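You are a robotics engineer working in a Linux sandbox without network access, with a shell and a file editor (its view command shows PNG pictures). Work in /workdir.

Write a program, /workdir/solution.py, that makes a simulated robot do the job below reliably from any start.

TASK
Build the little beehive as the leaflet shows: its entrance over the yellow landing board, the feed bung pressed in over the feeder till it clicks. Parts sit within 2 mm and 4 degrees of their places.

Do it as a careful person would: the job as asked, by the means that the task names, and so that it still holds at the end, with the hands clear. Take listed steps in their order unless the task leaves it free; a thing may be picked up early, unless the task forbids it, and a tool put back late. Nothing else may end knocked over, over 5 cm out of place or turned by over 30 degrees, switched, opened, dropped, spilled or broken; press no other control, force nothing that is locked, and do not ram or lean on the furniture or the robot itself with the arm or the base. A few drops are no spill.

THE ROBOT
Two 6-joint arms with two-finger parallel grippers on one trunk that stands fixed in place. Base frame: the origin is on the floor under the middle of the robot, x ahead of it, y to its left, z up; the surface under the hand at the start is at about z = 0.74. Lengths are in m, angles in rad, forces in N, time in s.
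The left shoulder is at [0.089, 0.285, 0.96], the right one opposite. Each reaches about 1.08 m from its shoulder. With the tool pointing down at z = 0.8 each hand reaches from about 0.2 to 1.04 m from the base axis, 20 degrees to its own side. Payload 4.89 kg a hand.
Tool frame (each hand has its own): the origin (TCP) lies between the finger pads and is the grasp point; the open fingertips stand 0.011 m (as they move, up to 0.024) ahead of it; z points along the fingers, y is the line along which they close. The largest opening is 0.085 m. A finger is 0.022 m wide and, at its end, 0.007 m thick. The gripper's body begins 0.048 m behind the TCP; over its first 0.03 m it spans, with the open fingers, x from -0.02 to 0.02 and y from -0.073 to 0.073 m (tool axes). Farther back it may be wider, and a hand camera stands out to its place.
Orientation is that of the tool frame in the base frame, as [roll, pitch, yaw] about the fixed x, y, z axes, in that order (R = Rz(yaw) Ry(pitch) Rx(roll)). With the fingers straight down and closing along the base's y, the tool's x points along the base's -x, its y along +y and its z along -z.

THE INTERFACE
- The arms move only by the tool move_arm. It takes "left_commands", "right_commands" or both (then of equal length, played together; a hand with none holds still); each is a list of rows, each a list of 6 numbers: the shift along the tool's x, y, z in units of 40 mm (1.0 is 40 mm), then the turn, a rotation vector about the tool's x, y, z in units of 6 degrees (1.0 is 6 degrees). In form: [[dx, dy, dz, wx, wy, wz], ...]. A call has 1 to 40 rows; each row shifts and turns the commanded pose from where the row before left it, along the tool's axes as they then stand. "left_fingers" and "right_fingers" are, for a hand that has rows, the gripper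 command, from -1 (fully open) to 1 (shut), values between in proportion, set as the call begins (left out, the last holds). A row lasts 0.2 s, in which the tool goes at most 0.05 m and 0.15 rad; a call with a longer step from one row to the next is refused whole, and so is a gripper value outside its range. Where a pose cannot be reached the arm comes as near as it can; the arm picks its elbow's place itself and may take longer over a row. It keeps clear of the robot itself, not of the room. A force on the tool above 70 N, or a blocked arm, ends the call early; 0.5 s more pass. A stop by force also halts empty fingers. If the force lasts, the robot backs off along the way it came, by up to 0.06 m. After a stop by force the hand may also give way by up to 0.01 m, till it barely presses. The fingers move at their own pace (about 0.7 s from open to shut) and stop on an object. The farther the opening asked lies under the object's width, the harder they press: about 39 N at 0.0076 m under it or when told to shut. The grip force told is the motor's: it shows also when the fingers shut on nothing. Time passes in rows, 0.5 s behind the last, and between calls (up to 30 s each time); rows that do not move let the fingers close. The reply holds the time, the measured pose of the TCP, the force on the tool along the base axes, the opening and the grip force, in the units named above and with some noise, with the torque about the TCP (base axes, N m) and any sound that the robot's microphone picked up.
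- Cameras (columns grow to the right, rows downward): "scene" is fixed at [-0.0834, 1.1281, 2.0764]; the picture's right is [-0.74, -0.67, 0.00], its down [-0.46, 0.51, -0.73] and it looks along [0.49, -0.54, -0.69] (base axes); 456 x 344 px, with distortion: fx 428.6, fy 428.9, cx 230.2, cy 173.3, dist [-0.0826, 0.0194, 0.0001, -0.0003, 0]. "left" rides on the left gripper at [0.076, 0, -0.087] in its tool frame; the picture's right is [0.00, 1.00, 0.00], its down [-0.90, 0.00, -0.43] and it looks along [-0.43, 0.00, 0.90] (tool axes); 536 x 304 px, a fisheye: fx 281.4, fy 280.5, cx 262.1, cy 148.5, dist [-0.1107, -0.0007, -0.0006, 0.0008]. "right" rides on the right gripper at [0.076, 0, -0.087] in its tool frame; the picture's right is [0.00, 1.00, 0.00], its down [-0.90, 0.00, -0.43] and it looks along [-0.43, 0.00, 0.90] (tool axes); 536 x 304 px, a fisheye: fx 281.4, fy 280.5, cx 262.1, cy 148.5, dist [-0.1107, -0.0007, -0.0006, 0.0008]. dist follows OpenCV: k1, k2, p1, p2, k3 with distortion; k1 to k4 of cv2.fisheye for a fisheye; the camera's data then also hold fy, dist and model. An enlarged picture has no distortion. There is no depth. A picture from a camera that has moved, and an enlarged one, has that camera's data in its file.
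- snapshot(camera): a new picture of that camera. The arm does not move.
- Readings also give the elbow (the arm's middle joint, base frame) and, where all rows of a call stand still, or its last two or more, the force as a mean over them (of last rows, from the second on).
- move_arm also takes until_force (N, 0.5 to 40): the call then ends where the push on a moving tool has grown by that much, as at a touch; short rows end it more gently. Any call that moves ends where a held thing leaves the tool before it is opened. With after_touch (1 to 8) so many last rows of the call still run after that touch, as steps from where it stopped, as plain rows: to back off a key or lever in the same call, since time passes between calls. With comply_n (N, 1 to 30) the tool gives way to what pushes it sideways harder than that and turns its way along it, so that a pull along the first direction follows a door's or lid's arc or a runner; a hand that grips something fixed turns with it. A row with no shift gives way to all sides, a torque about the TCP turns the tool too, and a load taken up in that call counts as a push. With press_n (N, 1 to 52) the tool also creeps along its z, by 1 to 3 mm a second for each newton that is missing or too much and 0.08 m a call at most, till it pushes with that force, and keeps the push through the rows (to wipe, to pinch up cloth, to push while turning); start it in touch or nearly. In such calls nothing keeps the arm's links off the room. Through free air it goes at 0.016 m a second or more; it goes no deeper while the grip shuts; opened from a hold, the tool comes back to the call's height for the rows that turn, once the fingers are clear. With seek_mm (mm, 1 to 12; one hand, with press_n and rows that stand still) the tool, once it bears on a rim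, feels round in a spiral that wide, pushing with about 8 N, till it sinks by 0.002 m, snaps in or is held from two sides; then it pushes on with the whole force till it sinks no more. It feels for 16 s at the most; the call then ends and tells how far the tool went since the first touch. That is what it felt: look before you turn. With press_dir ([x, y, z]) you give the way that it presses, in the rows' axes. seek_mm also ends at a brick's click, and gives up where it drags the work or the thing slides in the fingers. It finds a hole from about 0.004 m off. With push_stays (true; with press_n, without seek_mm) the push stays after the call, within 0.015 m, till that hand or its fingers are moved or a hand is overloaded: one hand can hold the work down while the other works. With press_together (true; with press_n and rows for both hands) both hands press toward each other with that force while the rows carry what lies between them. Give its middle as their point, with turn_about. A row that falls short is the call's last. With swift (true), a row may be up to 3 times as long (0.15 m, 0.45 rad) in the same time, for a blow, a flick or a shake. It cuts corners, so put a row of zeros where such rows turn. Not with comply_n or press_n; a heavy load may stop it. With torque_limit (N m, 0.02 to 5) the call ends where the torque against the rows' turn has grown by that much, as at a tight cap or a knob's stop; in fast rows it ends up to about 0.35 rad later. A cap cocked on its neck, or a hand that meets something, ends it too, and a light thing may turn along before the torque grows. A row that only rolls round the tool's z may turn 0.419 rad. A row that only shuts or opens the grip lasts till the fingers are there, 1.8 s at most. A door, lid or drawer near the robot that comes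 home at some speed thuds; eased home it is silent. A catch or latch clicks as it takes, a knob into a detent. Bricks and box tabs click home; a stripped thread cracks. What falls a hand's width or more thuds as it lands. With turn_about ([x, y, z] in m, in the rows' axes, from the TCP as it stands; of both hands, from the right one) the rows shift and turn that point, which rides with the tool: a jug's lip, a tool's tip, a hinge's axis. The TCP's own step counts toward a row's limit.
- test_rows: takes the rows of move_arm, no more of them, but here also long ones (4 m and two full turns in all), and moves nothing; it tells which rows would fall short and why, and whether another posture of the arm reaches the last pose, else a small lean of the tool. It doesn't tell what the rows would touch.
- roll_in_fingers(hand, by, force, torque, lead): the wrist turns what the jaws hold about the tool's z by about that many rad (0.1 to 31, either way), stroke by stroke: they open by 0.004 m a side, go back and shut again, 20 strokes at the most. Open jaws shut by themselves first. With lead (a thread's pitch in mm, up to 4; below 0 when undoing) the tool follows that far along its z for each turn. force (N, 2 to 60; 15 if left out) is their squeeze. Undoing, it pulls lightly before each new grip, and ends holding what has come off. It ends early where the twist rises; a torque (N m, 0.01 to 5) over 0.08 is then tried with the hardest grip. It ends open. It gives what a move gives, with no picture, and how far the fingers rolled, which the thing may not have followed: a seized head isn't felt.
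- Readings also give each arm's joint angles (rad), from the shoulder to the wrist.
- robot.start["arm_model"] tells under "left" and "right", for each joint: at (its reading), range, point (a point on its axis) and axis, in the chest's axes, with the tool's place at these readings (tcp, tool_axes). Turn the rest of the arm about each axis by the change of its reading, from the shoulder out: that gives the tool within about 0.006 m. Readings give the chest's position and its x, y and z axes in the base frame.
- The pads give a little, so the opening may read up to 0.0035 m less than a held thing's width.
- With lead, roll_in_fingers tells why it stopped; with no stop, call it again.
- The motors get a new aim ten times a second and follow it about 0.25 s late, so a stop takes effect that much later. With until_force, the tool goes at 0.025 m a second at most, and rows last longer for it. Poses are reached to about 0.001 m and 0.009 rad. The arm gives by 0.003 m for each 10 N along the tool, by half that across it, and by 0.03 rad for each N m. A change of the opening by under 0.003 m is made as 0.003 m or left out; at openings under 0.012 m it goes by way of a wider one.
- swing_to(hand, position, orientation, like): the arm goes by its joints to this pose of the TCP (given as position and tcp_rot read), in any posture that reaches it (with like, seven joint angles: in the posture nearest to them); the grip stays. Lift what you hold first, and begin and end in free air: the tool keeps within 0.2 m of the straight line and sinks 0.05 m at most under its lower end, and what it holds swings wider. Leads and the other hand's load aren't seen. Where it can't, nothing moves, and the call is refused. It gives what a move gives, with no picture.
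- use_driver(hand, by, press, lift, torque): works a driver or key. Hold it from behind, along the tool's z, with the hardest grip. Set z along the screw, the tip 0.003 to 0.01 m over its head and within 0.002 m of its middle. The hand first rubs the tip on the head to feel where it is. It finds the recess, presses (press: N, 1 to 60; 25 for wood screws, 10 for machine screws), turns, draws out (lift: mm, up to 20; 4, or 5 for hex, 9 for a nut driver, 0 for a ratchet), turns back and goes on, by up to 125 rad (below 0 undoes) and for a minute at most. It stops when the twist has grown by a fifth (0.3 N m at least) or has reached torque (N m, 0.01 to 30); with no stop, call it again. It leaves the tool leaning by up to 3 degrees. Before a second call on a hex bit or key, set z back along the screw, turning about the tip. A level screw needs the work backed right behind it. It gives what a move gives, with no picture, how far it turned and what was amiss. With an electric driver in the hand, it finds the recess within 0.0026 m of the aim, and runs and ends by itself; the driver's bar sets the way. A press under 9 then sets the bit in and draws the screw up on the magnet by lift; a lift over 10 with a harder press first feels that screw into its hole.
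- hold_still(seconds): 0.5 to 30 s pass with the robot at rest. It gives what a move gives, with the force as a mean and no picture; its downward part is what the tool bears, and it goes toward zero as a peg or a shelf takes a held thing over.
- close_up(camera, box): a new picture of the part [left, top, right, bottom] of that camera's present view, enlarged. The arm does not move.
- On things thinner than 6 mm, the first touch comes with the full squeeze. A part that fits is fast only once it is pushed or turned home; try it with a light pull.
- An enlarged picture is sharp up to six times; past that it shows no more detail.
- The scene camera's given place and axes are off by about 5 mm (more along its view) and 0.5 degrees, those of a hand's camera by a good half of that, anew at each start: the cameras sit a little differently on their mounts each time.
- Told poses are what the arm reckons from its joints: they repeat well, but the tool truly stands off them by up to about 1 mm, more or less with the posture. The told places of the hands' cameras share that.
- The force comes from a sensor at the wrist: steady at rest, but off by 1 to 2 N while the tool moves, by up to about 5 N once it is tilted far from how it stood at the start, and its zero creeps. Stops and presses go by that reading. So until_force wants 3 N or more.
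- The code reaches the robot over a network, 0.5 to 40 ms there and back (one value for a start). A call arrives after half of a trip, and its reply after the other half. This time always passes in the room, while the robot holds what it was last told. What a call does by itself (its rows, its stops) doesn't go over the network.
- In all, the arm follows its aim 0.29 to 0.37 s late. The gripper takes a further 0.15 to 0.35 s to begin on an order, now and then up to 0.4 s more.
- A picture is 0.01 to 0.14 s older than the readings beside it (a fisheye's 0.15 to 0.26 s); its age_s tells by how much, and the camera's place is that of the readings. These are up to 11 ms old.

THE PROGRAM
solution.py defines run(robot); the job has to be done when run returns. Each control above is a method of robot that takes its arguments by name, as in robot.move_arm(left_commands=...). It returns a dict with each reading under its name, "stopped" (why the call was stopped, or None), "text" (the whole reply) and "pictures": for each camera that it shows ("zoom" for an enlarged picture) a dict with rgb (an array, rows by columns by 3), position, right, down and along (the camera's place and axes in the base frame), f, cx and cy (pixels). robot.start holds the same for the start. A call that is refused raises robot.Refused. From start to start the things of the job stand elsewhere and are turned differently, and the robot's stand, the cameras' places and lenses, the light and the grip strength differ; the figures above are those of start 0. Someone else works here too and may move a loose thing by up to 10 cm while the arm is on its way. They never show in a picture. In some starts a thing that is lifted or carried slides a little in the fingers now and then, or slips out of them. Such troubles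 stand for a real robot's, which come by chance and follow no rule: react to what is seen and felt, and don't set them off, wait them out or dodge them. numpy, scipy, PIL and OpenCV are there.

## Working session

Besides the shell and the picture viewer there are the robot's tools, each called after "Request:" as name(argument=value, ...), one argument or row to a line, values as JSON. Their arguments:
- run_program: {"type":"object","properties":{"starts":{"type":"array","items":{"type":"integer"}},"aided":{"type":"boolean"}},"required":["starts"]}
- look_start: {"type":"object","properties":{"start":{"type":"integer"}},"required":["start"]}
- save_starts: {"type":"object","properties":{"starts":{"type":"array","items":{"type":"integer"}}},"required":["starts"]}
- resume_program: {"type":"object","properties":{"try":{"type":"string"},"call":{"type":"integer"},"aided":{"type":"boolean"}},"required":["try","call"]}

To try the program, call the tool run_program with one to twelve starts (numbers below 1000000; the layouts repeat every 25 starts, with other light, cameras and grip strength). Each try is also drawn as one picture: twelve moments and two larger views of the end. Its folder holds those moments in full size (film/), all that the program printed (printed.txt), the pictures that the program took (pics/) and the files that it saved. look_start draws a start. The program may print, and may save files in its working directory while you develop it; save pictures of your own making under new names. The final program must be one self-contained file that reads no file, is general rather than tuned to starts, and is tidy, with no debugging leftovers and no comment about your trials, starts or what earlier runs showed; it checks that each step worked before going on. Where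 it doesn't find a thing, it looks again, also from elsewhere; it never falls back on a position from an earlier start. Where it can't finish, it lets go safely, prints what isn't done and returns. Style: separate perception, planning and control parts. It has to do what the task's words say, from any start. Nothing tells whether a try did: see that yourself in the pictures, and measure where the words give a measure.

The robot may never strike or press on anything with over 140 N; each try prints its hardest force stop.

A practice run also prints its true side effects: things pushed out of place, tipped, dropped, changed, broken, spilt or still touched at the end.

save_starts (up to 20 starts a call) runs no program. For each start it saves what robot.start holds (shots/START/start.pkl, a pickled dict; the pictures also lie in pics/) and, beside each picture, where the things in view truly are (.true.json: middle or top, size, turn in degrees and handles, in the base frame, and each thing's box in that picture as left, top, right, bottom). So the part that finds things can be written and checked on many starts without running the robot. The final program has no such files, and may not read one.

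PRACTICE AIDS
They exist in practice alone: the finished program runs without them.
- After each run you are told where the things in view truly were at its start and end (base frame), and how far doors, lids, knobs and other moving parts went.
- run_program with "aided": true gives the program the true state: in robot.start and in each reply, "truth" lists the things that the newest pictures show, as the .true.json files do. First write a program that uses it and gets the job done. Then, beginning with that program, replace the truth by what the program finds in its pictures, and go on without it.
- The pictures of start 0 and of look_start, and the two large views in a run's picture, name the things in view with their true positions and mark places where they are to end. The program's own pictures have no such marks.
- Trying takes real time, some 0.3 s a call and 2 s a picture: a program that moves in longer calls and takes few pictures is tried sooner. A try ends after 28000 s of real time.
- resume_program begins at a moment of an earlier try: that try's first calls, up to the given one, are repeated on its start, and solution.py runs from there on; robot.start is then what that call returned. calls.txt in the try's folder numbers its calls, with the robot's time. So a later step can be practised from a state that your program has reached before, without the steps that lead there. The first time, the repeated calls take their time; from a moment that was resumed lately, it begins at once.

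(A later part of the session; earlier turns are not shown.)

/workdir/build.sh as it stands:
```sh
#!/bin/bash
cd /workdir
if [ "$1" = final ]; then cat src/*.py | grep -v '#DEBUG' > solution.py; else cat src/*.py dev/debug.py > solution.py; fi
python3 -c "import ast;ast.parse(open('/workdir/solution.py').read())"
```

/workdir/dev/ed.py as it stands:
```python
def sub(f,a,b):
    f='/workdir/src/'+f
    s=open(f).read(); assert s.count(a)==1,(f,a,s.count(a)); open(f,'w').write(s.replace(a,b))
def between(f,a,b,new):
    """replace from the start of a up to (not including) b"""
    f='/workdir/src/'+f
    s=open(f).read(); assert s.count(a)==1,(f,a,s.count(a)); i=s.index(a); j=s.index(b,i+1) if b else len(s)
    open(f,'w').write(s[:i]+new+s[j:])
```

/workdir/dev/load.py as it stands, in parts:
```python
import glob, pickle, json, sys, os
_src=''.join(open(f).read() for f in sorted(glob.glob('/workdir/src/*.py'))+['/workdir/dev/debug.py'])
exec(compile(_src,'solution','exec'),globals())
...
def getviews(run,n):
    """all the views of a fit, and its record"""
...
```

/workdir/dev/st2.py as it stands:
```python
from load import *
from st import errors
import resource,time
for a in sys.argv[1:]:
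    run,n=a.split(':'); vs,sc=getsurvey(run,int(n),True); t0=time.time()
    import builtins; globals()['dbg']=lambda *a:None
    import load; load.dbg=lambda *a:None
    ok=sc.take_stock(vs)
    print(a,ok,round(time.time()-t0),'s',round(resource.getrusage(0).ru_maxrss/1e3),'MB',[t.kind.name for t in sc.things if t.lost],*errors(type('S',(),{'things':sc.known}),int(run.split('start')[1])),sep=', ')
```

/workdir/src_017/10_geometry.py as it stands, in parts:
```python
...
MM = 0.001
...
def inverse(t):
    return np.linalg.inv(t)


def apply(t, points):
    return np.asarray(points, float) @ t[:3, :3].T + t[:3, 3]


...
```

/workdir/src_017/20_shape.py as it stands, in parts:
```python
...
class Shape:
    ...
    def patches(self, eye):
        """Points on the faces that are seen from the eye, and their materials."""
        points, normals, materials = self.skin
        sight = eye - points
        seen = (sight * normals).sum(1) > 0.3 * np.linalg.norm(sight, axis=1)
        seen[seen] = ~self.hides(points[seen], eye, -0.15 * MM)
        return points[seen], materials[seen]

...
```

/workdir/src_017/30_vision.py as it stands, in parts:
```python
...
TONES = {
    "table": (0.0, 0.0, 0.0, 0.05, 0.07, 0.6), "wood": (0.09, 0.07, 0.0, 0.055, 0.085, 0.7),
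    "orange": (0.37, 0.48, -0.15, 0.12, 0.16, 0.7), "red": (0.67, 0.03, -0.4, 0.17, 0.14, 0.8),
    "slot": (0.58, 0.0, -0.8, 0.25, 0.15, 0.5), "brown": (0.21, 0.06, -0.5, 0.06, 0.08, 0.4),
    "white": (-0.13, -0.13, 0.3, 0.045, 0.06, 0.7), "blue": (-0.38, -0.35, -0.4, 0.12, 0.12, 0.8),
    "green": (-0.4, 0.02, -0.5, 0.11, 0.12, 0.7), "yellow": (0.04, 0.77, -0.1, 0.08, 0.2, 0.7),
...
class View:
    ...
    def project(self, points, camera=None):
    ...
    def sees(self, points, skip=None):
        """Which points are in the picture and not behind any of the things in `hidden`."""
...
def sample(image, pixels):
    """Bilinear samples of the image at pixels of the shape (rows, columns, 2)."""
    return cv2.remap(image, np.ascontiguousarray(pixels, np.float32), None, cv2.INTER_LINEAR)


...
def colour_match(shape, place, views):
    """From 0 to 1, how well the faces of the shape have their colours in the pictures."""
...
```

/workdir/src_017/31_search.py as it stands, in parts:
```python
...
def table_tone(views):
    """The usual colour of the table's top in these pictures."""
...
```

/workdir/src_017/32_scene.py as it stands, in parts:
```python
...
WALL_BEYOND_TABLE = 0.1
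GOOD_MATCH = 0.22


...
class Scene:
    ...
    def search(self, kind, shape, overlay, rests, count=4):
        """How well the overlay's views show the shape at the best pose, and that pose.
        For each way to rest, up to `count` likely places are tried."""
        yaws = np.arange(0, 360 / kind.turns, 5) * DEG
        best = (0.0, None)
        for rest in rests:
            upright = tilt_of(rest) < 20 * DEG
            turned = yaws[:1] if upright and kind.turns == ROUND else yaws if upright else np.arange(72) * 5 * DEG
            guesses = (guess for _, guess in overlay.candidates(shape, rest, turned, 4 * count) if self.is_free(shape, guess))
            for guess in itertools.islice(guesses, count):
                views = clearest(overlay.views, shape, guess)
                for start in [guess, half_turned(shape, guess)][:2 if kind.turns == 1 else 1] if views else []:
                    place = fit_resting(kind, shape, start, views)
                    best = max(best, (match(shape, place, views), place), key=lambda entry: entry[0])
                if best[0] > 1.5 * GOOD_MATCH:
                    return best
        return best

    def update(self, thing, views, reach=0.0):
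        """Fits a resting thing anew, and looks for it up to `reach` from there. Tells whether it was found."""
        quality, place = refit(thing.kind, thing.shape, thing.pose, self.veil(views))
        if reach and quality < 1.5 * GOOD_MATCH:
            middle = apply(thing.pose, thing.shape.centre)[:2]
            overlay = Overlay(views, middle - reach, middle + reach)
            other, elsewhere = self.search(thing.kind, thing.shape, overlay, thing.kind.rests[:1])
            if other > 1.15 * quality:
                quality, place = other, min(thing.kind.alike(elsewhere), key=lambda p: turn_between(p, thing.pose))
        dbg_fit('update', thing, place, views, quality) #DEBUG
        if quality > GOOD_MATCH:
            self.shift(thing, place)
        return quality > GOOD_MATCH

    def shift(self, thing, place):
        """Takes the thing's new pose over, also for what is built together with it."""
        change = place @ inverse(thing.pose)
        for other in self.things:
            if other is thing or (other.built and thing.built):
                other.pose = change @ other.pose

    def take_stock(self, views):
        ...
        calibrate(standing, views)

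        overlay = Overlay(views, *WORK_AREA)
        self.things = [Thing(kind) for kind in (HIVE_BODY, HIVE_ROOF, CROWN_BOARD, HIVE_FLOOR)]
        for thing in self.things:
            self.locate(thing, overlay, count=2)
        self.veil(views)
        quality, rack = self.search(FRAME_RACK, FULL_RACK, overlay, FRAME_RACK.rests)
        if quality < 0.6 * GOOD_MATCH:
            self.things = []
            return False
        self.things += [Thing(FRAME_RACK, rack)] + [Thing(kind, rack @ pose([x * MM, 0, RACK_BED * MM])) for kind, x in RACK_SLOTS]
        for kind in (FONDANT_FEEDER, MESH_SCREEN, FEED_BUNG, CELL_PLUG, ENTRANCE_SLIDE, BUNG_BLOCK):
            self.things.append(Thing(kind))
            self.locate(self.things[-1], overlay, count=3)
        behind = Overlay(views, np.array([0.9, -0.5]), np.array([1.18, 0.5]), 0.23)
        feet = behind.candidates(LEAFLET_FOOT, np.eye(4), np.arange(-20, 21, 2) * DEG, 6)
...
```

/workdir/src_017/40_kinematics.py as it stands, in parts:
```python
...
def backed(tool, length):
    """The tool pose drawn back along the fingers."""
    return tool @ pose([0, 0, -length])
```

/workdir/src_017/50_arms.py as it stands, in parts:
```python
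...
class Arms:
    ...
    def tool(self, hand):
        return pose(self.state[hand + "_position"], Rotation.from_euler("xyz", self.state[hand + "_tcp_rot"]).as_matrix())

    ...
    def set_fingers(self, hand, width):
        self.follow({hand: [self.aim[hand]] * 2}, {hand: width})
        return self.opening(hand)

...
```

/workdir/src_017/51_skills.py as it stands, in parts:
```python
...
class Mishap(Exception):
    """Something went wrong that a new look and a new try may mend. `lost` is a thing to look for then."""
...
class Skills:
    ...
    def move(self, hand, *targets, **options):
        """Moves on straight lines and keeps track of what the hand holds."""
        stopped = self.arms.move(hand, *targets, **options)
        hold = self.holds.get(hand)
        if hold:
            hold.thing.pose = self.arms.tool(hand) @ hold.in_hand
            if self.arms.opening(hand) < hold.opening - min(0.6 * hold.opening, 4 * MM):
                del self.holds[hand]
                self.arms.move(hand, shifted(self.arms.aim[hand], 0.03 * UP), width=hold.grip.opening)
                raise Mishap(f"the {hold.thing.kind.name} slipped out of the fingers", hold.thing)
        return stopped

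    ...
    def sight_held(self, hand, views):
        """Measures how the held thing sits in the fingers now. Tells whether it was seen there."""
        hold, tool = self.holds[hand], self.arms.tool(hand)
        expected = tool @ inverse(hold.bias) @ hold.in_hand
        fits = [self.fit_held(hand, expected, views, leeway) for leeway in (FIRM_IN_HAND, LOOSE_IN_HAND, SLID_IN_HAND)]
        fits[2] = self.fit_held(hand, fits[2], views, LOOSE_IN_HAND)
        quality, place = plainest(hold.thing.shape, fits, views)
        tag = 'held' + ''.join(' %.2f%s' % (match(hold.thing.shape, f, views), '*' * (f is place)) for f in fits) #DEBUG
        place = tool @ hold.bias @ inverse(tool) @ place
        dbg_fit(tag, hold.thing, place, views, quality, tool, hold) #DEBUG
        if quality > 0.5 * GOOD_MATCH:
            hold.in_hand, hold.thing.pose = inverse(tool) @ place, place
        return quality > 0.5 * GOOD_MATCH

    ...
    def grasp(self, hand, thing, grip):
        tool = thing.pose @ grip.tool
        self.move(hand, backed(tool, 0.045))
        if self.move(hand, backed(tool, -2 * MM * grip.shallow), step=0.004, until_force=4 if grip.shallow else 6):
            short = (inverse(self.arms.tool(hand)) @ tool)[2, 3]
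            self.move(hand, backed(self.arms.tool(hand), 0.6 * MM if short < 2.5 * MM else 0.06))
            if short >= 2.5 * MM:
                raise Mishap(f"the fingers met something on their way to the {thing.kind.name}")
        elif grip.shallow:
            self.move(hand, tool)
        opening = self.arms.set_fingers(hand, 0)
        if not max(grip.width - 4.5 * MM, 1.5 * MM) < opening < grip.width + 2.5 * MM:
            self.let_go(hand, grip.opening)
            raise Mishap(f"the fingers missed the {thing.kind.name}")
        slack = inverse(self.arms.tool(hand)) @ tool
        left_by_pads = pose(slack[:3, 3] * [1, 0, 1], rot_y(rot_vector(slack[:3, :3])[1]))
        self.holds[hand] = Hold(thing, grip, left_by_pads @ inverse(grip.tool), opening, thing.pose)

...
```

View /tmp/a.png

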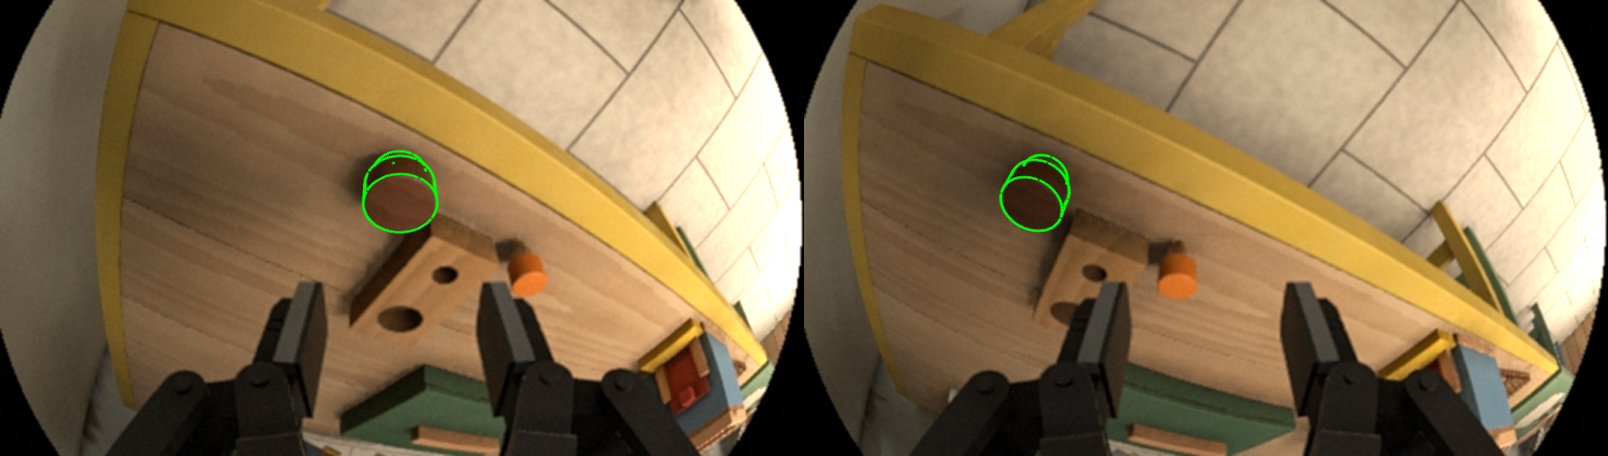

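```bash
cd /workdir; grep -B3 -A1 "left the tool" runs/017_start2[89]/moves.txt | cut -c17-230; grep -B4 -A2 "^157.4" runs/017_start26/moves.txt | cut -c1-200; grep -B2 -A1 "^15[0-9]\.[0-9] left" runs/017_start26/moves.txt | cut -c1-200; sed -n '/slipped/,/STEP/p' runs/017_start29/log.txt | cut -c1-150; sed -n 1,12p runs/017_start29/log.txt
```

```text
/moves.txt-608.4 right 3 {} [0.7135, -0.2906, 0.823] F [-0.5, -0.4, -0.3] [0.06, -0.09, -0.02] w 0.0283 0.1  
/moves.txt-611.5 right 12 {'until_force': 6} [0.7134, -0.29, 0.7777] F [-0.4, -0.2, -0.2] [0.01, -0.06, 0.01] w 0.0283 0.1  
/moves.txt-613.0 right 2 {'right_fingers': 1.0} [0.7141, -0.2906, 0.7778] F [-0.3, -0.3, -0.1] [-0.04, -0.15, -0.04] w 0.012 42.7  
/moves.txt:616.5 right 7 {'until_force': 15} [0.7142, -0.2907, 0.8029] F [-0.5, -0.2, -0.6] [0.03, -0.08, -0.03] w 0.0 34.7 stopped in row 7 (right hand): the held thing left the tool; the commanded pose is now the
/moves.txt-617.9 right 1 {'right_fingers': 0.3411764705882353} [0.7141, -0.2909, 0.8333] F [-0.1, -0.2, -0.3] [0.03, -0.03, -0.02] w 0.0281 0.0  

/moves.txt-521.9 left 12 {'until_force': 6} [0.6931, 0.4155, 0.8455] F [-0.7, -0.4, 0.0] [0.09, -0.11, 0.02] w 0.028 0.1  
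/moves.txt-523.3 left 2 {'left_fingers': 1.0} [0.6931, 0.4155, 0.8455] F [-0.8, -1.1, 0.0] [0.15, -0.12, 0.03] w 0.018 38.6  
/moves.txt-526.6 left 7 {'until_force': 15} [0.6928, 0.4157, 0.8703] F [-1.0, -0.1, -0.8] [0.03, -0.16, -0.01] w 0.018 39.1  
/moves.txt:528.7 left 21 {} [0.6919, 0.3926, 0.9233] F [-0.9, 0.0, -0.4] [0.02, -0.13, 0.01] w 0.0 31.1 stopped in row 5 (left hand): the held thing left the tool; the commanded pose is now the measured one 
/moves.txt-530.3 left 1 {'left_fingers': 0.3411764705882353} [0.6916, 0.3922, 0.9531] F [-0.3, -0.8, -0.5] [0.12, -0.05, -0.01] w 0.028 0.1  
151.4 left 1 {} [0.8802, 0.1086, 0.7795] F [0.5, 0.2, -0.3] [-0.02, 0.08, 0.0] w 0.0368 0.0  
152.9 left 2 {'left_fingers': 1.0} [0.8804, 0.1084, 0.7836] F [-2.3, 0.5, 6.9] [0.06, 0.03, 0.02] w 0.0 19.8  
155.0 left 2 {'left_fingers': 0.13411764705882356} [0.8804, 0.1085, 0.7837] F [-0.1, -0.6, 0.0] [0.1, -0.02, 0.01] w 0.0368 0.1  
156.3 left 3 {} [0.8807, 0.1084, 0.8091] F [0.3, -0.5, -0.8] [0.07, 0.05, -0.01] w 0.0368 0.0  
157.4 left 2 {} [0.8809, 0.1083, 0.859] F [0.3, -0.1, -1.3] [0.03, 0.06, -0.01] w 0.0368 0.1  
159.5 left 5 {'left_fingers': 0.13411764705882356} [0.8813, 0.1984, 0.9106] F [0.4, -0.7, -0.5] [0.13, 0.04, 0.0] w 0.0368 0.1  
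162.6 left 5 {'left_fingers': 0.13411764705882356} [0.881, 0.1091, 0.911] F [0.1, -0.1, -0.4] [0.02, 0.01, 0.0] w 0.0368 0.0  
144.4 left 5 {'left_fingers': 0.13411764705882356} [0.8807, 0.109, 0.9118] F [0.2, 0.5, -0.2] [-0.06, 0.04, 0.0] w 0.0368 0.0  
147.4 left 3 {} [0.881, 0.1091, 0.8246] F [0.2, -1.0, 0.0] [0.15, 0.03, 0.01] w 0.0368 0.0  
150.5 left 12 {'until_force': 4} [0.8799, 0.1084, 0.7773] F [-0.1, -0.4, 0.0] [0.06, -0.02, 0.01] w 0.0368 0.0  
151.4 left 1 {} [0.8802, 0.1086, 0.7795] F [0.5, 0.2, -0.3] [-0.02, 0.08, 0.0] w 0.0368 0.0  
152.9 left 2 {'left_fingers': 1.0} [0.8804, 0.1084, 0.7836] F [-2.3, 0.5, 6.9] [0.06, 0.03, 0.02] w 0.0 19.8  
155.0 left 2 {'left_fingers': 0.13411764705882356} [0.8804, 0.1085, 0.7837] F [-0.1, -0.6, 0.0] [0.1, -0.02, 0.01] w 0.0368 0.1  
156.3 left 3 {} [0.8807, 0.1084, 0.8091] F [0.3, -0.5, -0.8] [0.07, 0.05, -0.01] w 0.0368 0.0  
157.4 left 2 {} [0.8809, 0.1083, 0.859] F [0.3, -0.1, -1.3] [0.03, 0.06, -0.01] w 0.0368 0.1  
159.5 left 5 {'left_fingers': 0.13411764705882356} [0.8813, 0.1984, 0.9106] F [0.4, -0.7, -0.5] [0.13, 0.04, 0.0] w 0.0368 0.1  
162.6 left 5 {'left_fingers': 0.13411764705882356} [0.881, 0.1091, 0.911] F [0.1, -0.1, -0.4] [0.02, 0.01, 0.0] w 0.0368 0.0  
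MISHAP the wax frame slipped out of the fingers 530.3
  group floor q0.24 moved [-0.2 -0.7 -0.1]
  group rack q0.19 moved [-0.2 -0.1 -0. ]
  locate wax frame q0.10 (needs 0.13) [0.774 0.418 0.748]
MISHAP the wax frame is not to be seen 561.9
  group floor q0.22 moved [-0.1  0.   0. ]
  group rack q0.22 moved [ 0.2 -0.4 -0. ]
  locate wax frame q0.12 (needs 0.13) [ 0.615 -0.121  0.748]
MISHAP the wax frame is not to be seen 603.2
  group floor q0.22 moved [0.2 0.4 0.1]
  group rack q0.19 moved [-0.5 -0.   0.1]
  locate wax frame q0.36 (needs 0.13) [0.69  0.417 0.748]
STEP wax frame left tilt 0 cost 1.4 t=645.6
  locate body q0.40 (needs 0.13) [0.874 0.342 0.74 ]
  locate roof q0.47 (needs 0.13) [ 0.877 -0.147  0.74 ]
  locate crown board q0.39 (needs 0.13) [ 0.703 -0.15   0.74 ]
  locate floor q0.38 (needs 0.13) [0.869 0.098 0.74 ]
  locate feeder q0.29 (needs 0.13) [0.688 0.125 0.74 ]
  locate mesh screen q0.38 (needs 0.13) [0.657 0.024 0.74 ]
  locate feed bung q0.41 (needs 0.13) [ 0.808 -0.316  0.74 ]
  locate cell plug q0.32 (needs 0.13) [ 0.592 -0.178  0.74 ]
  locate entrance slide q0.41 (needs 0.13) [0.68  0.505 0.748]
  locate bung block q0.37 (needs 0.13) [ 0.695 -0.326  0.74 ]
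cams [-2.7  1.8  1.6 -0.3 -0.1  0.2] [-3.2  1.2 -2.2 -0.   0.1 -0.2] 16 wall -0.63 real 138
site [0.68 0.1 ] 90
```

View /workdir/runs/017_start29/film.png

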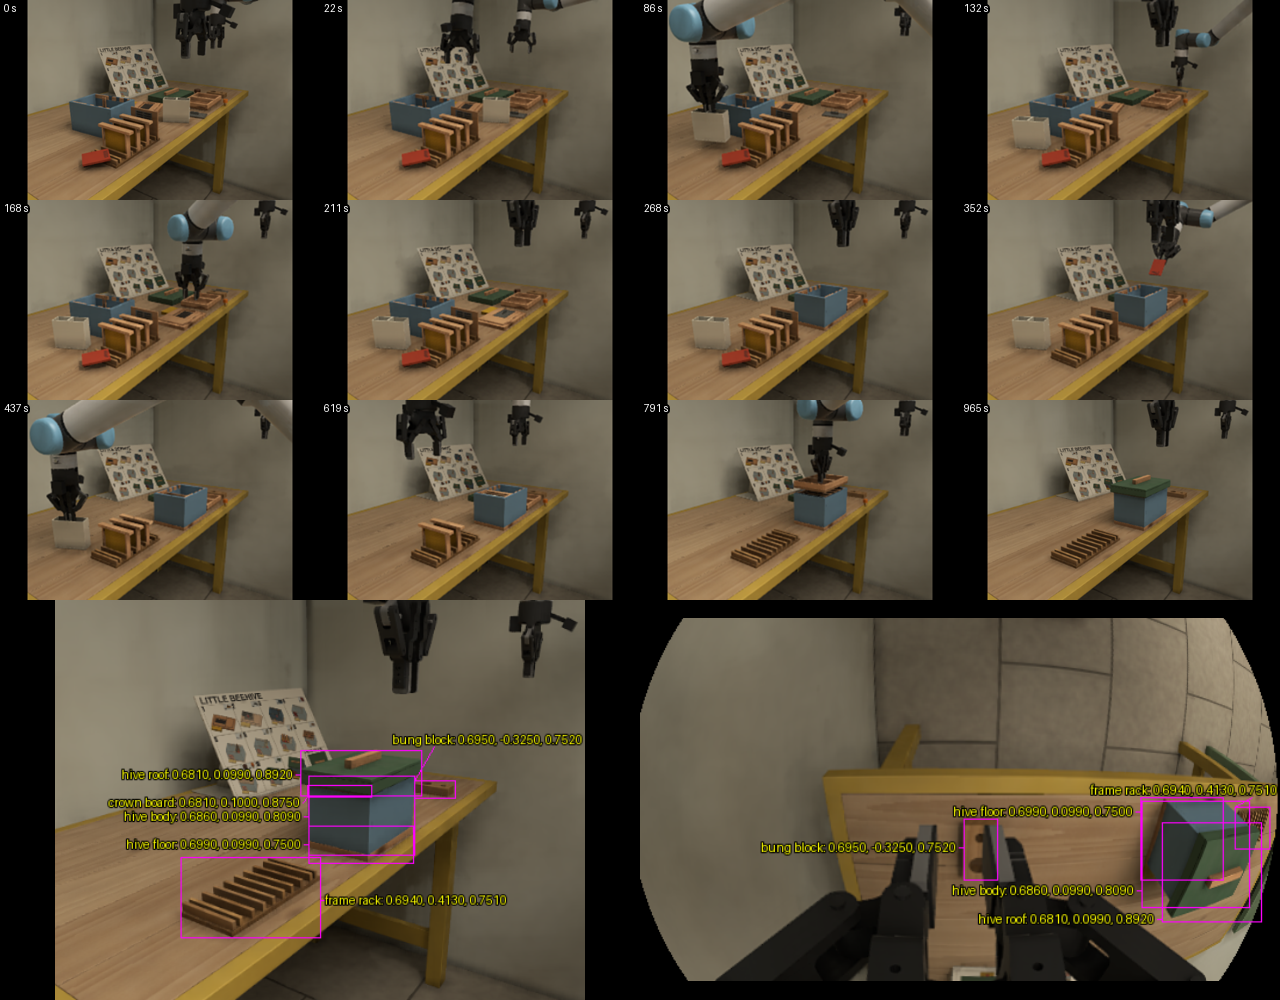

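```bash
cd /workdir/dev; cat > /tmp/t4.py <<'EOF'
import sys; sys.path.insert(0,'/workdir/dev')
from load import *
import collections
def newtones(v):
    image = np.log(cv2.GaussianBlur(v.rgb.astype(np.float32), (0, 0), 0.9) + 3)
    c=np.dstack([image[..., 0] - image[..., 1], image[..., 1] - image[..., 2], image.mean(2)])
    s=c[::4,::4].reshape(-1,3); s=s[np.argsort(s[:,2])]
    w=np.cumsum(np.exp(-0.5*(((s[:,:2]-v.source.table_tone[:2]-[0.03,0.02])/[0.06,0.08])**2).sum(1))+0.01)
    return c-np.float32([0,0,s[np.searchsorted(w,0.6*w[-1]),2]])
res=collections.defaultdict(list); br=collections.defaultdict(list)
for run in ('017_start26','017_start28','017_start29','017_start30'):
    for f in sorted(glob.glob(f'/workdir/runs/{run}/f*.pkl'))[:62]:
        n=int(f[-7:-4]); vs,k,b,a,d=getviews(run,n)
        for v in vs:
            v.hidden=[h for h in v.hidden]
            old=colour_match(k.shape,a,[v]); v.__dict__['tones']=newtones(v); new=colour_match(k.shape,a,[v])
            res[k.name].append((old,new))
            pts,mats=k.shape.patches(apply(inverse(a),v.eye)); pts=apply(a,pts); s=v.sees(pts)
            for m in np.unique(mats[s]): br[m].append(np.median(sample(v.tones,v.project(pts[s&(mats==m)])[None])[0],axis=0)-v.source.table_tone)
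for k,r in res.items():
    r=np.array(r); print(k,len(r),'old',np.percentile(r[:,0],[0,10,50]).round(2),'new',np.percentile(r[:,1],[0,10,50]).round(2))
for m,r in br.items(): print(m,len(r),np.mean(r,0).round(2),np.std(r,0).round(2),TONES[m])
EOF
python3 /tmp/t4.py
```

```text
feeder 37 old [0.13 0.35 0.54] new [0.12 0.36 0.55]
mesh screen 32 old [0.5  0.58 0.69] new [0.46 0.56 0.71]
floor 30 old [0.35 0.6  0.69] new [0.38 0.59 0.69]
body 57 old [0.26 0.35 0.51] new [0.25 0.34 0.5 ]
entrance slide 28 old [0.1  0.27 0.63] new [0.1  0.26 0.63]
division board 20 old [0.32 0.46 0.66] new [0.3  0.46 0.63]
wax frame 63 old [0.36 0.47 0.67] new [0.35 0.49 0.67]
crown board 28 old [0.3  0.34 0.5 ] new [0.28 0.33 0.5 ]
feed bung 21 old [0.03 0.04 0.33] new [0.09 0.11 0.32]
cell plug 2 old [0.37 0.4  0.52] new [0.37 0.4  0.52]
white 37 [-0.14 -0.12 -0.15] [0.02 0.04 0.35] (-0.13, -0.13, 0.3, 0.045, 0.06, 0.7)
grid 32 [-0.18 -0.21 -0.28] [0.01 0.01 0.1 ] (-0.18, -0.21, 0.0, 0.045, 0.055, 0.5)
steel 32 [-0.19 -0.22 -0.08] [0.01 0.02 0.2 ] (-0.19, -0.24, 0.3, 0.05, 0.06, 0.6)
black 22 [-0.07 -0.11 -1.04] [0.03 0.06 0.18] (0.02, 0.03, -1.0, 0.18, 0.25, 0.45)
wood 214 [ 0.08  0.07 -0.24] [0.04 0.06 0.37] (0.09, 0.07, 0.0, 0.055, 0.085, 0.7)
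yellow 30 [ 0.04  0.8  -0.23] [0.02 0.09 0.26] (0.04, 0.77, -0.1, 0.08, 0.2, 0.7)
blue 57 [-0.39 -0.37 -0.65] [0.05 0.05 0.44] (-0.38, -0.35, -0.4, 0.12, 0.12, 0.8)
red 28 [ 0.66  0.05 -0.55] [0.06 0.13 0.36] (0.67, 0.03, -0.4, 0.17, 0.14, 0.8)
slot 22 [ 0.25 -0.02 -1.01] [0.3  0.23 0.33] (0.58, 0.0, -0.8, 0.25, 0.15, 0.5)
zinc 4 [-0.    0.01 -0.86] [0.02 0.02 0.03] (0.0, 0.0, -0.6, 0.15, 0.2, 0.6)
wax 14 [ 0.17  0.8  -0.94] [0.03 0.18 0.3 ] (0.18, 0.75, -0.7, 0.13, 0.35, 0.9)
brown 21 [ 0.24  0.11 -0.81] [0.02 0.04 0.21] (0.21, 0.06, -0.5, 0.06, 0.08, 0.4)
orange 2 [ 0.4   0.65 -0.26] [0.   0.03 0.02] (0.37, 0.48, -0.15, 0.12, 0.16, 0.7)
```

```bash
cd /workdir/dev; cat > /tmp/e4.py <<'EOF'
import sys; sys.path.insert(0,'/workdir/dev')
from ed import *
sub('30_vision.py','"brown": (0.21, 0.06, -0.5, 0.06, 0.08, 0.4)','"brown": (0.23, 0.09, -0.7, 0.06, 0.11, 0.7)')
sub('30_vision.py','"orange": (0.37, 0.48, -0.15, 0.12, 0.16, 0.7)','"orange": (0.38, 0.54, -0.15, 0.12, 0.19, 0.7)')
S='32_scene.py'
sub(S,'GOOD_MATCH = 0.22\n','GOOD_MATCH, FAIR_MATCH, POOR_MATCH = 0.22, 0.135, 0.1\n')
sub(S,'''        if quality > GOOD_MATCH:
            self.shift(thing, place)
        return quality > GOOD_MATCH
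''','''        if quality > FAIR_MATCH:
            self.shift(thing, place)
        return quality > FAIR_MATCH
''')
sub(S,'''                if best[0] > 1.5 * GOOD_MATCH:
                    return best
''','''                if best[0] > 1.5 * GOOD_MATCH:
                    break
''')
import re
for f in ('32_scene.py','51_skills.py'):
    p='/workdir/src/'+f; s=open(p).read()
    s=s.replace('0.6 * GOOD_MATCH','FAIR_MATCH').replace('0.5 * GOOD_MATCH','POOR_MATCH'); open(p,'w').write(s)
F='51_skills.py'
between(F,'        if self.move(hand, backed(tool, -2 * MM * grip.shallow)','        opening = self.arms.set_fingers(hand, 0)','''        if self.move(hand, backed(tool, -5 * MM * grip.shallow), step=0.004, until_force=4 if grip.shallow else 6):
            short = (inverse(self.arms.tool(hand)) @ tool)[2, 3]
            self.move(hand, backed(self.arms.tool(hand), 0.5 * MM if short < 2.5 * MM else 0.06))
            if short >= 2.5 * MM:
                raise Mishap(f"the fingers met something on their way to the {thing.kind.name}")
''')
sub(F,'''                del self.holds[hand]
''','''                hold.thing.pose = self.holds.pop(hand).origin
''')
EOF
python3 /tmp/e4.py; grep -n "FAIR_MATCH\|POOR_MATCH" ../src/*.py | cut -c1-170; grep -B3 -A1 "left_fingers': 1.0\|right_fingers': 1.0" ../runs/017_start{28,29,30}/moves.txt | grep -A3 "until_force': 4" | cut -c14-150; python3 st2.py 017_start29:1 017_start26:1 2>&1 | tail -40 | cut -c1-200
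```

```text
../src/32_scene.py:7:GOOD_MATCH, FAIR_MATCH, POOR_MATCH = 0.22, 0.135, 0.1
../src/32_scene.py:114:        if quality > FAIR_MATCH:
../src/32_scene.py:116:        return quality > FAIR_MATCH
../src/32_scene.py:146:        if quality < FAIR_MATCH:
../src/32_scene.py:160:    def locate(self, thing, overlay, better_than=FAIR_MATCH, count=4):
../src/32_scene.py:183:                self.locate(thing, overlay, GOOD_MATCH + quality / 2 if thing in self.known else FAIR_MATCH)
../src/51_skills.py:137:        return quality > FAIR_MATCH
../src/51_skills.py:149:        if quality > POOR_MATCH:
../src/51_skills.py:151:        return quality > POOR_MATCH
../src/51_skills.py:159:        if quality < POOR_MATCH:
../src/51_skills.py:224:        if match(thing.shape, place, views) > POOR_MATCH:
tart28/moves.txt-145.7 left 12 {'until_force': 4} [0.8199, 0.0224, 0.7774] F [-0.2, -0.1, 0.0] [-0.01, -0.03, 0.0] w 0.0367 0.1  
tart28/moves.txt-147.4 left 1 {} [0.8198, 0.0224, 0.7785] F [-0.1, -0.5, 0.0] [0.07, 0.01, 0.01] w 0.0367 0.0  
tart28/moves.txt:148.8 left 2 {'left_fingers': 1.0} [0.8198, 0.0224, 0.7785] F [0.3, -0.6, -0.1] [0.09, 0.16, 0.01] w 0.0256 42.8  
tart28/moves.txt-152.1 left 7 {'until_force': 15} [0.8196, 0.0234, 0.8039] F [0.0, -0.1, -2.3] [0.02, 0.12, -0.02] w 0.0256 42.8  

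tart29/moves.txt-150.1 left 12 {'until_force': 4} [0.8286, 0.0873, 0.7762] F [-0.7, -0.3, 1.6] [0.13, -0.03, 0.01] w 0.0367 0.0  
tart29/moves.txt-150.9 left 1 {} [0.8286, 0.0875, 0.7777] F [-0.1, -0.3, 0.2] [0.07, -0.02, 0.02] w 0.0367 0.1  
tart29/moves.txt:152.6 left 2 {'left_fingers': 1.0} [0.8286, 0.0874, 0.778] F [-0.8, -0.6, 1.6] [0.06, 0.17, -0.06] w 0.0255 38.7  
tart29/moves.txt-155.9 left 7 {'until_force': 15} [0.829, 0.0874, 0.8029] F [-0.4, -0.1, -2.9] [0.0, 0.05, 0.0] w 0.0255 38.3  

tart30/moves.txt-111.8 right 12 {'until_force': 4} [0.8051, -0.0969, 0.7781] F [-0.3, -0.2, 0.9] [0.04, -0.04, 0.02] w 0.0367 0.1  
tart30/moves.txt-112.8 right 1 {} [0.8032, -0.0971, 0.7786] F [0.2, -0.6, 0.2] [0.09, 0.01, 0.01] w 0.0367 0.1  
tart30/moves.txt:114.3 right 2 {'right_fingers': 1.0} [0.8031, -0.0971, 0.779] F [-0.7, -0.8, 1.0] [0.07, -0.24, -0.01] w 0.0259 31.6  
tart30/moves.txt-117.8 right 7 {'until_force': 15} [0.803, -0.0966, 0.8034] F [0.4, 0.1, -1.8] [-0.06, 0.16, -0.01] w 0.0257 31.7  
017_start29:1, True, 42, s, 634, MB, [], body 0.2/0.2, roof 0.1/0.1, crown 0.2/0.1, floor 0.8/0.5, rack 0.5/0.3, divis 0.4/0.3, wax f 0.1/0.3, wax f 0.5/0.3, wax f 0.1/0.3, feede 0.4/0.0, mesh  0.5/0.
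017_start26:1, True, 47, s, 829, MB, [], body 0.5/0.1, roof 0.7/0.3, crown 1.1/0.3, floor 0.6/0.3, rack 0.2/0.6, divis 0.4/0.6, wax f 0.6/0.6, wax f 0.3/0.6, wax f 0.2/0.6, feede 0.3/0.3, mesh  0.5/0.
```

```bash
cd /workdir/dev; python3 st2.py 017_start29:1 2>&1 | tail -1 | cut -c180-400; cd ..; ./build.sh
```

```text
0.4/0.0, mesh  0.5/0.6, feed  0.6/0.0, cell  1.0/0.0, entra 2.7/3.3, bung  0.6/0.5, leafl@[ 1.05 -0.17]
```

Request:
run_program(
  starts=[31,32,33,34],
  aided=true,
)

```text
start 31: the program ran to its end; ended at 684 s after 393 calls; force stops 0; side effects: none; picture: runs/018_start31/film.png
truly, at the start (base frame, m): hive floor middle [1.017, 0.03, 0.75], turned 7.0 degrees; mesh screen middle [0.748, -0.051, 0.749], turned -26.0 degrees; hive body middle [0.919, 0.257, 0.795], turned -106.0 degrees; entrance slide middle [0.773, 0.468, 0.745], turned 96.0 degrees; division board middle [0.735, 0.182, 0.796], turned -90.0 degrees; wax frame middle [0.735, 0.32, 0.788], turned -90.0 degrees; wax frame middle [0.735, 0.274, 0.788], turned -90.0 degrees; wax frame middle [0.735, 0.228, 0.788], turned -90.0 degrees; fondant feeder middle [0.73, 0.076, 0.788], turned 160.0 degrees; crown board middle [0.74, -0.241, 0.755], turned -98.0 degrees; cell plug middle [0.759, -0.49, 0.757], turned 112.0 degrees; hive roof middle [0.951, -0.296, 0.764], turned 81.0 degrees; feed bung middle [0.927, -0.132, 0.753], turned -88.0 degrees; frame rack middle [0.735, 0.27, 0.751], turned -90.0 degrees; bung block middle [0.745, -0.425, 0.752], turned -90.0 degrees
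truly, at the end (base frame, m): hive floor middle [0.781, -0.02, 0.75], turned 0.0 degrees; mesh screen middle [0.755, 0.0, 0.763], turned 0.0 degrees; hive body middle [0.782, -0.006, 0.809], turned 0.0 degrees; entrance slide middle [0.731, -0.08, 0.791], turned 0.0 degrees; division board middle [0.819, -0.002, 0.808], turned 0.0 degrees; wax frame middle [0.719, 0.0, 0.817], turned 0.0 degrees; wax frame middle [0.755, 0.0, 0.817], turned 0.0 degrees; wax frame middle [0.791, -0.002, 0.817], turned 0.0 degrees; fondant feeder middle [0.847, -0.001, 0.808], turned 180.0 degrees; crown board middle [0.781, -0.001, 0.875], turned 0.0 degrees; cell plug middle [0.759, -0.49, 0.757], turned 112.0 degrees; hive roof middle [0.951, -0.296, 0.764], turned 81.0 degrees; feed bung middle [0.841, -0.001, 0.875], turned -87.0 degrees; frame rack middle [0.735, 0.27, 0.751], turned -90.0 degrees
Trying again, as there is no clear path for the right hand
Trying again, as there is no clear path for the right hand
Trying again, as there is no clear path for the right hand
Trying again, as there is no clear path for the right hand
Trying again, as there is no clear path for the right hand
Trying again, as there is no clear path for the right hand
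Trying again, as there is no clear path for the right hand
Trying again, as there is no clear path for the right hand
Trying again, as there is no clear path for the right hand
Trying again, as there is no clear path for the right hand
Trying again, as there is no clear path for the right hand
Trying again, as there is no clear path for the right hand
Giving up, as there is no clear path for the right hand. Not done: fitting the cell plug, fitting the roof

start 32: the program ran to its end; ended at 986 s after 607 calls; force stops 0; side effects: none; picture: runs/018_start32/film.png
truly, at the start (base frame, m): hive floor middle [0.861, -0.013, 0.75], turned -124.0 degrees; mesh screen middle [0.674, -0.09, 0.749], turned -111.0 degrees; hive body middle [0.995, 0.221, 0.795], turned -174.0 degrees; entrance slide middle [0.783, 0.457, 0.745], turned -84.0 degrees; division board middle [0.825, 0.201, 0.796], turned -51.0 degrees; wax frame middle [0.739, 0.308, 0.788], turned -51.0 degrees; wax frame middle [0.768, 0.272, 0.788], turned -51.0 degrees; wax frame middle [0.796, 0.236, 0.788], turned -51.0 degrees; fondant feeder middle [0.639, 0.06, 0.788], turned -37.0 degrees; crown board middle [0.695, -0.282, 0.755], turned -94.0 degrees; cell plug middle [0.864, -0.44, 0.757], turned -177.0 degrees; hive roof middle [0.865, -0.27, 0.764], turned -90.0 degrees; feed bung middle [0.789, -0.463, 0.753], turned 24.0 degrees; frame rack middle [0.77, 0.269, 0.751], turned -51.0 degrees; bung block middle [0.695, -0.425, 0.752], turned -90.0 degrees
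truly, at the end (base frame, m): hive floor middle [0.731, -0.004, 0.75], turned -149.0 degrees; mesh screen middle [0.763, -0.007, 0.763], turned -149.0 degrees; hive body middle [0.738, -0.016, 0.809], turned -149.0 degrees; entrance slide middle [0.743, 0.073, 0.791], turned -149.0 degrees; division board middle [0.709, -0.04, 0.808], turned 31.0 degrees; wax frame middle [0.739, 0.308, 0.788], turned -51.0 degrees; wax frame middle [0.768, 0.272, 0.788], turned -51.0 degrees; wax frame middle [0.724, -0.032, 0.832], turned 31.0 degrees; fondant feeder middle [0.684, -0.053, 0.808], turned 30.0 degrees; crown board middle [0.695, -0.282, 0.755], turned -94.0 degrees; cell plug middle [0.864, -0.44, 0.757], turned -177.0 degrees; hive roof middle [0.865, -0.27, 0.764], turned -90.0 degrees; feed bung middle [0.789, -0.463, 0.753], turned 24.0 degrees; bung block middle [0.695, -0.425, 0.752], turned -90.0 degrees; frame rack middle [0.77, 0.269, 0.751], turned -51.0 degrees
Trying again, as the mesh screen slipped out of the fingers
Trying again, as the wax frame slipped out of the fingers
Trying again, as the wax frame is not to be seen
Trying again, as the wax frame is not to be seen
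Trying again, as the wax frame is not where it was
Trying again, as the wax frame is not to be seen
Trying again, as the wax frame is not to be seen
Trying again, as the wax frame is not where it was
Trying again, as the wax frame is not to be seen
Trying again, as the wax frame is not to be seen
Trying again, as the wax frame is not where it was
Trying again, as the wax frame is not to be seen
Trying again, as the wax frame is not to be seen
Giving up, as the wax frame is not to be seen. Not done: fitting the wax frame, fitting the wax frame, fitting the wax frame, fitting the crown board, fitting the feed bung, fitting the cell plug, fitting the roof

start 33: the program ran to its end; ended at 1461 s after 840 calls; force stops 0; side effects: none; picture: runs/018_start33/film.png
truly, at the start (base frame, m): hive floor middle [0.884, 0.02, 0.75], turned 2.0 degrees; mesh screen middle [0.71, -0.074, 0.749], turned 6.0 degrees; hive body middle [0.959, 0.283, 0.795], turned -94.0 degrees; entrance slide middle [0.693, 0.442, 0.745], turned 57.0 degrees; division board middle [0.739, 0.164, 0.796], turned -89.0 degrees; wax frame middle [0.738, 0.302, 0.788], turned -89.0 degrees; wax frame middle [0.738, 0.256, 0.788], turned -89.0 degrees; wax frame middle [0.739, 0.21, 0.788], turned -89.0 degrees; fondant feeder middle [0.703, 0.029, 0.788], turned -12.0 degrees; crown board middle [0.72, -0.264, 0.755], turned -89.0 degrees; cell plug middle [0.941, -0.47, 0.757], turned 85.0 degrees; hive roof middle [0.924, -0.295, 0.764], turned -97.0 degrees; feed bung middle [0.713, -0.5, 0.753], turned 46.0 degrees; frame rack middle [0.738, 0.252, 0.751], turned -89.0 degrees; bung block middle [0.745, -0.425, 0.752], turned -90.0 degrees
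truly, at the end (base frame, m): hive floor middle [0.761, -0.022, 0.75], turned 0.0 degrees; hive body middle [0.761, -0.008, 0.809], turned 0.0 degrees; entrance slide middle [0.71, -0.082, 0.791], turned -1.0 degrees; division board middle [0.797, -0.002, 0.808], turned -1.0 degrees; wax frame middle [0.699, -0.002, 0.817], turned -1.0 degrees; wax frame middle [0.735, -0.003, 0.817], turned 0.0 degrees; wax frame middle [0.771, -0.003, 0.817], turned 0.0 degrees; fondant feeder middle [0.826, -0.002, 0.808], turned -1.0 degrees; crown board middle [0.761, -0.003, 0.875], turned 0.0 degrees; cell plug middle [0.941, -0.47, 0.757], turned 85.0 degrees; hive roof middle [0.924, -0.295, 0.764], turned -97.0 degrees; feed bung middle [0.713, -0.5, 0.753], turned 46.0 degrees; bung block middle [0.745, -0.425, 0.752], turned -90.0 degrees; frame rack middle [0.738, 0.252, 0.751], turned -89.0 degrees
Trying again, as the entrance slide meets nothing at its seat
Trying again, as the feed bung is not where it was
Trying again, as the feed bung is not where it was
Trying again, as the feed bung is not where it was
Trying again, as the feed bung is not where it was
Trying again, as the feed bung is not where it was
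Trying again, as the feed bung is not where it was
Trying again, as the feed bung is not where it was
Trying again, as the feed bung is not where it was
Trying again, as the feed bung is not where it was
Trying again, as the feed bung is not where it was
Trying again, as the feed bung is not where it was
Trying again, as the feed bung is not where it was
Giving up, as the feed bung is not where it was. Not done: fitting the feed bung, fitting the cell plug, fitting the roof

start 34: the program ran to its end; ended at 813 s after 454 calls; force stops 0; side effects: none; picture: runs/018_start34/film.png
truly, at the start (base frame, m): hive floor middle [0.908, 0.074, 0.75], turned 15.0 degrees; mesh screen middle [0.689, -0.038, 0.749], turned 72.0 degrees; hive body middle [0.948, 0.325, 0.795], turned 141.0 degrees; entrance slide middle [0.757, 0.537, 0.745], turned -123.0 degrees; division board middle [0.689, 0.244, 0.796], turned -112.0 degrees; wax frame middle [0.741, 0.372, 0.788], turned -112.0 degrees; wax frame middle [0.724, 0.329, 0.788], turned -112.0 degrees; wax frame middle [0.706, 0.287, 0.788], turned -112.0 degrees; fondant feeder middle [0.658, 0.096, 0.788], turned 23.0 degrees; crown board middle [0.673, -0.226, 0.755], turned -85.0 degrees; cell plug middle [0.808, -0.429, 0.757], turned 60.0 degrees; hive roof middle [0.896, -0.227, 0.764], turned 86.0 degrees; feed bung middle [0.709, -0.462, 0.753], turned -94.0 degrees; frame rack middle [0.722, 0.326, 0.751], turned -112.0 degrees; bung block middle [0.695, -0.375, 0.752], turned -90.0 degrees
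truly, at the end (base frame, m): hive floor middle [0.721, 0.001, 0.75], turned 0.0 degrees; mesh screen middle [0.695, 0.021, 0.763], turned 0.0 degrees; hive body middle [0.722, 0.015, 0.809], turned 0.0 degrees; entrance slide middle [0.671, -0.059, 0.791], turned 0.0 degrees; division board middle [0.758, 0.019, 0.808], turned 180.0 degrees; wax frame middle [0.66, 0.02, 0.817], turned 180.0 degrees; wax frame middle [0.696, 0.02, 0.817], turned 180.0 degrees; wax frame middle [0.731, 0.02, 0.817], turned 180.0 degrees; fondant feeder middle [0.787, 0.018, 0.808], turned 1.0 degrees; crown board middle [0.722, 0.021, 0.875], turned 0.0 degrees; cell plug middle [0.678, 0.021, 0.87], turned 61.0 degrees; hive roof middle [0.722, 0.021, 0.892], turned 0.0 degrees; feed bung middle [0.782, 0.021, 0.875], turned -94.0 degrees; bung block middle [0.695, -0.375, 0.752], turned -90.0 degrees; frame rack middle [0.722, 0.326, 0.751], turned -112.0 degrees
Trying again, as the fingers missed the feed bung
Trying again, as the feed bung has moved
The hive is built.
```

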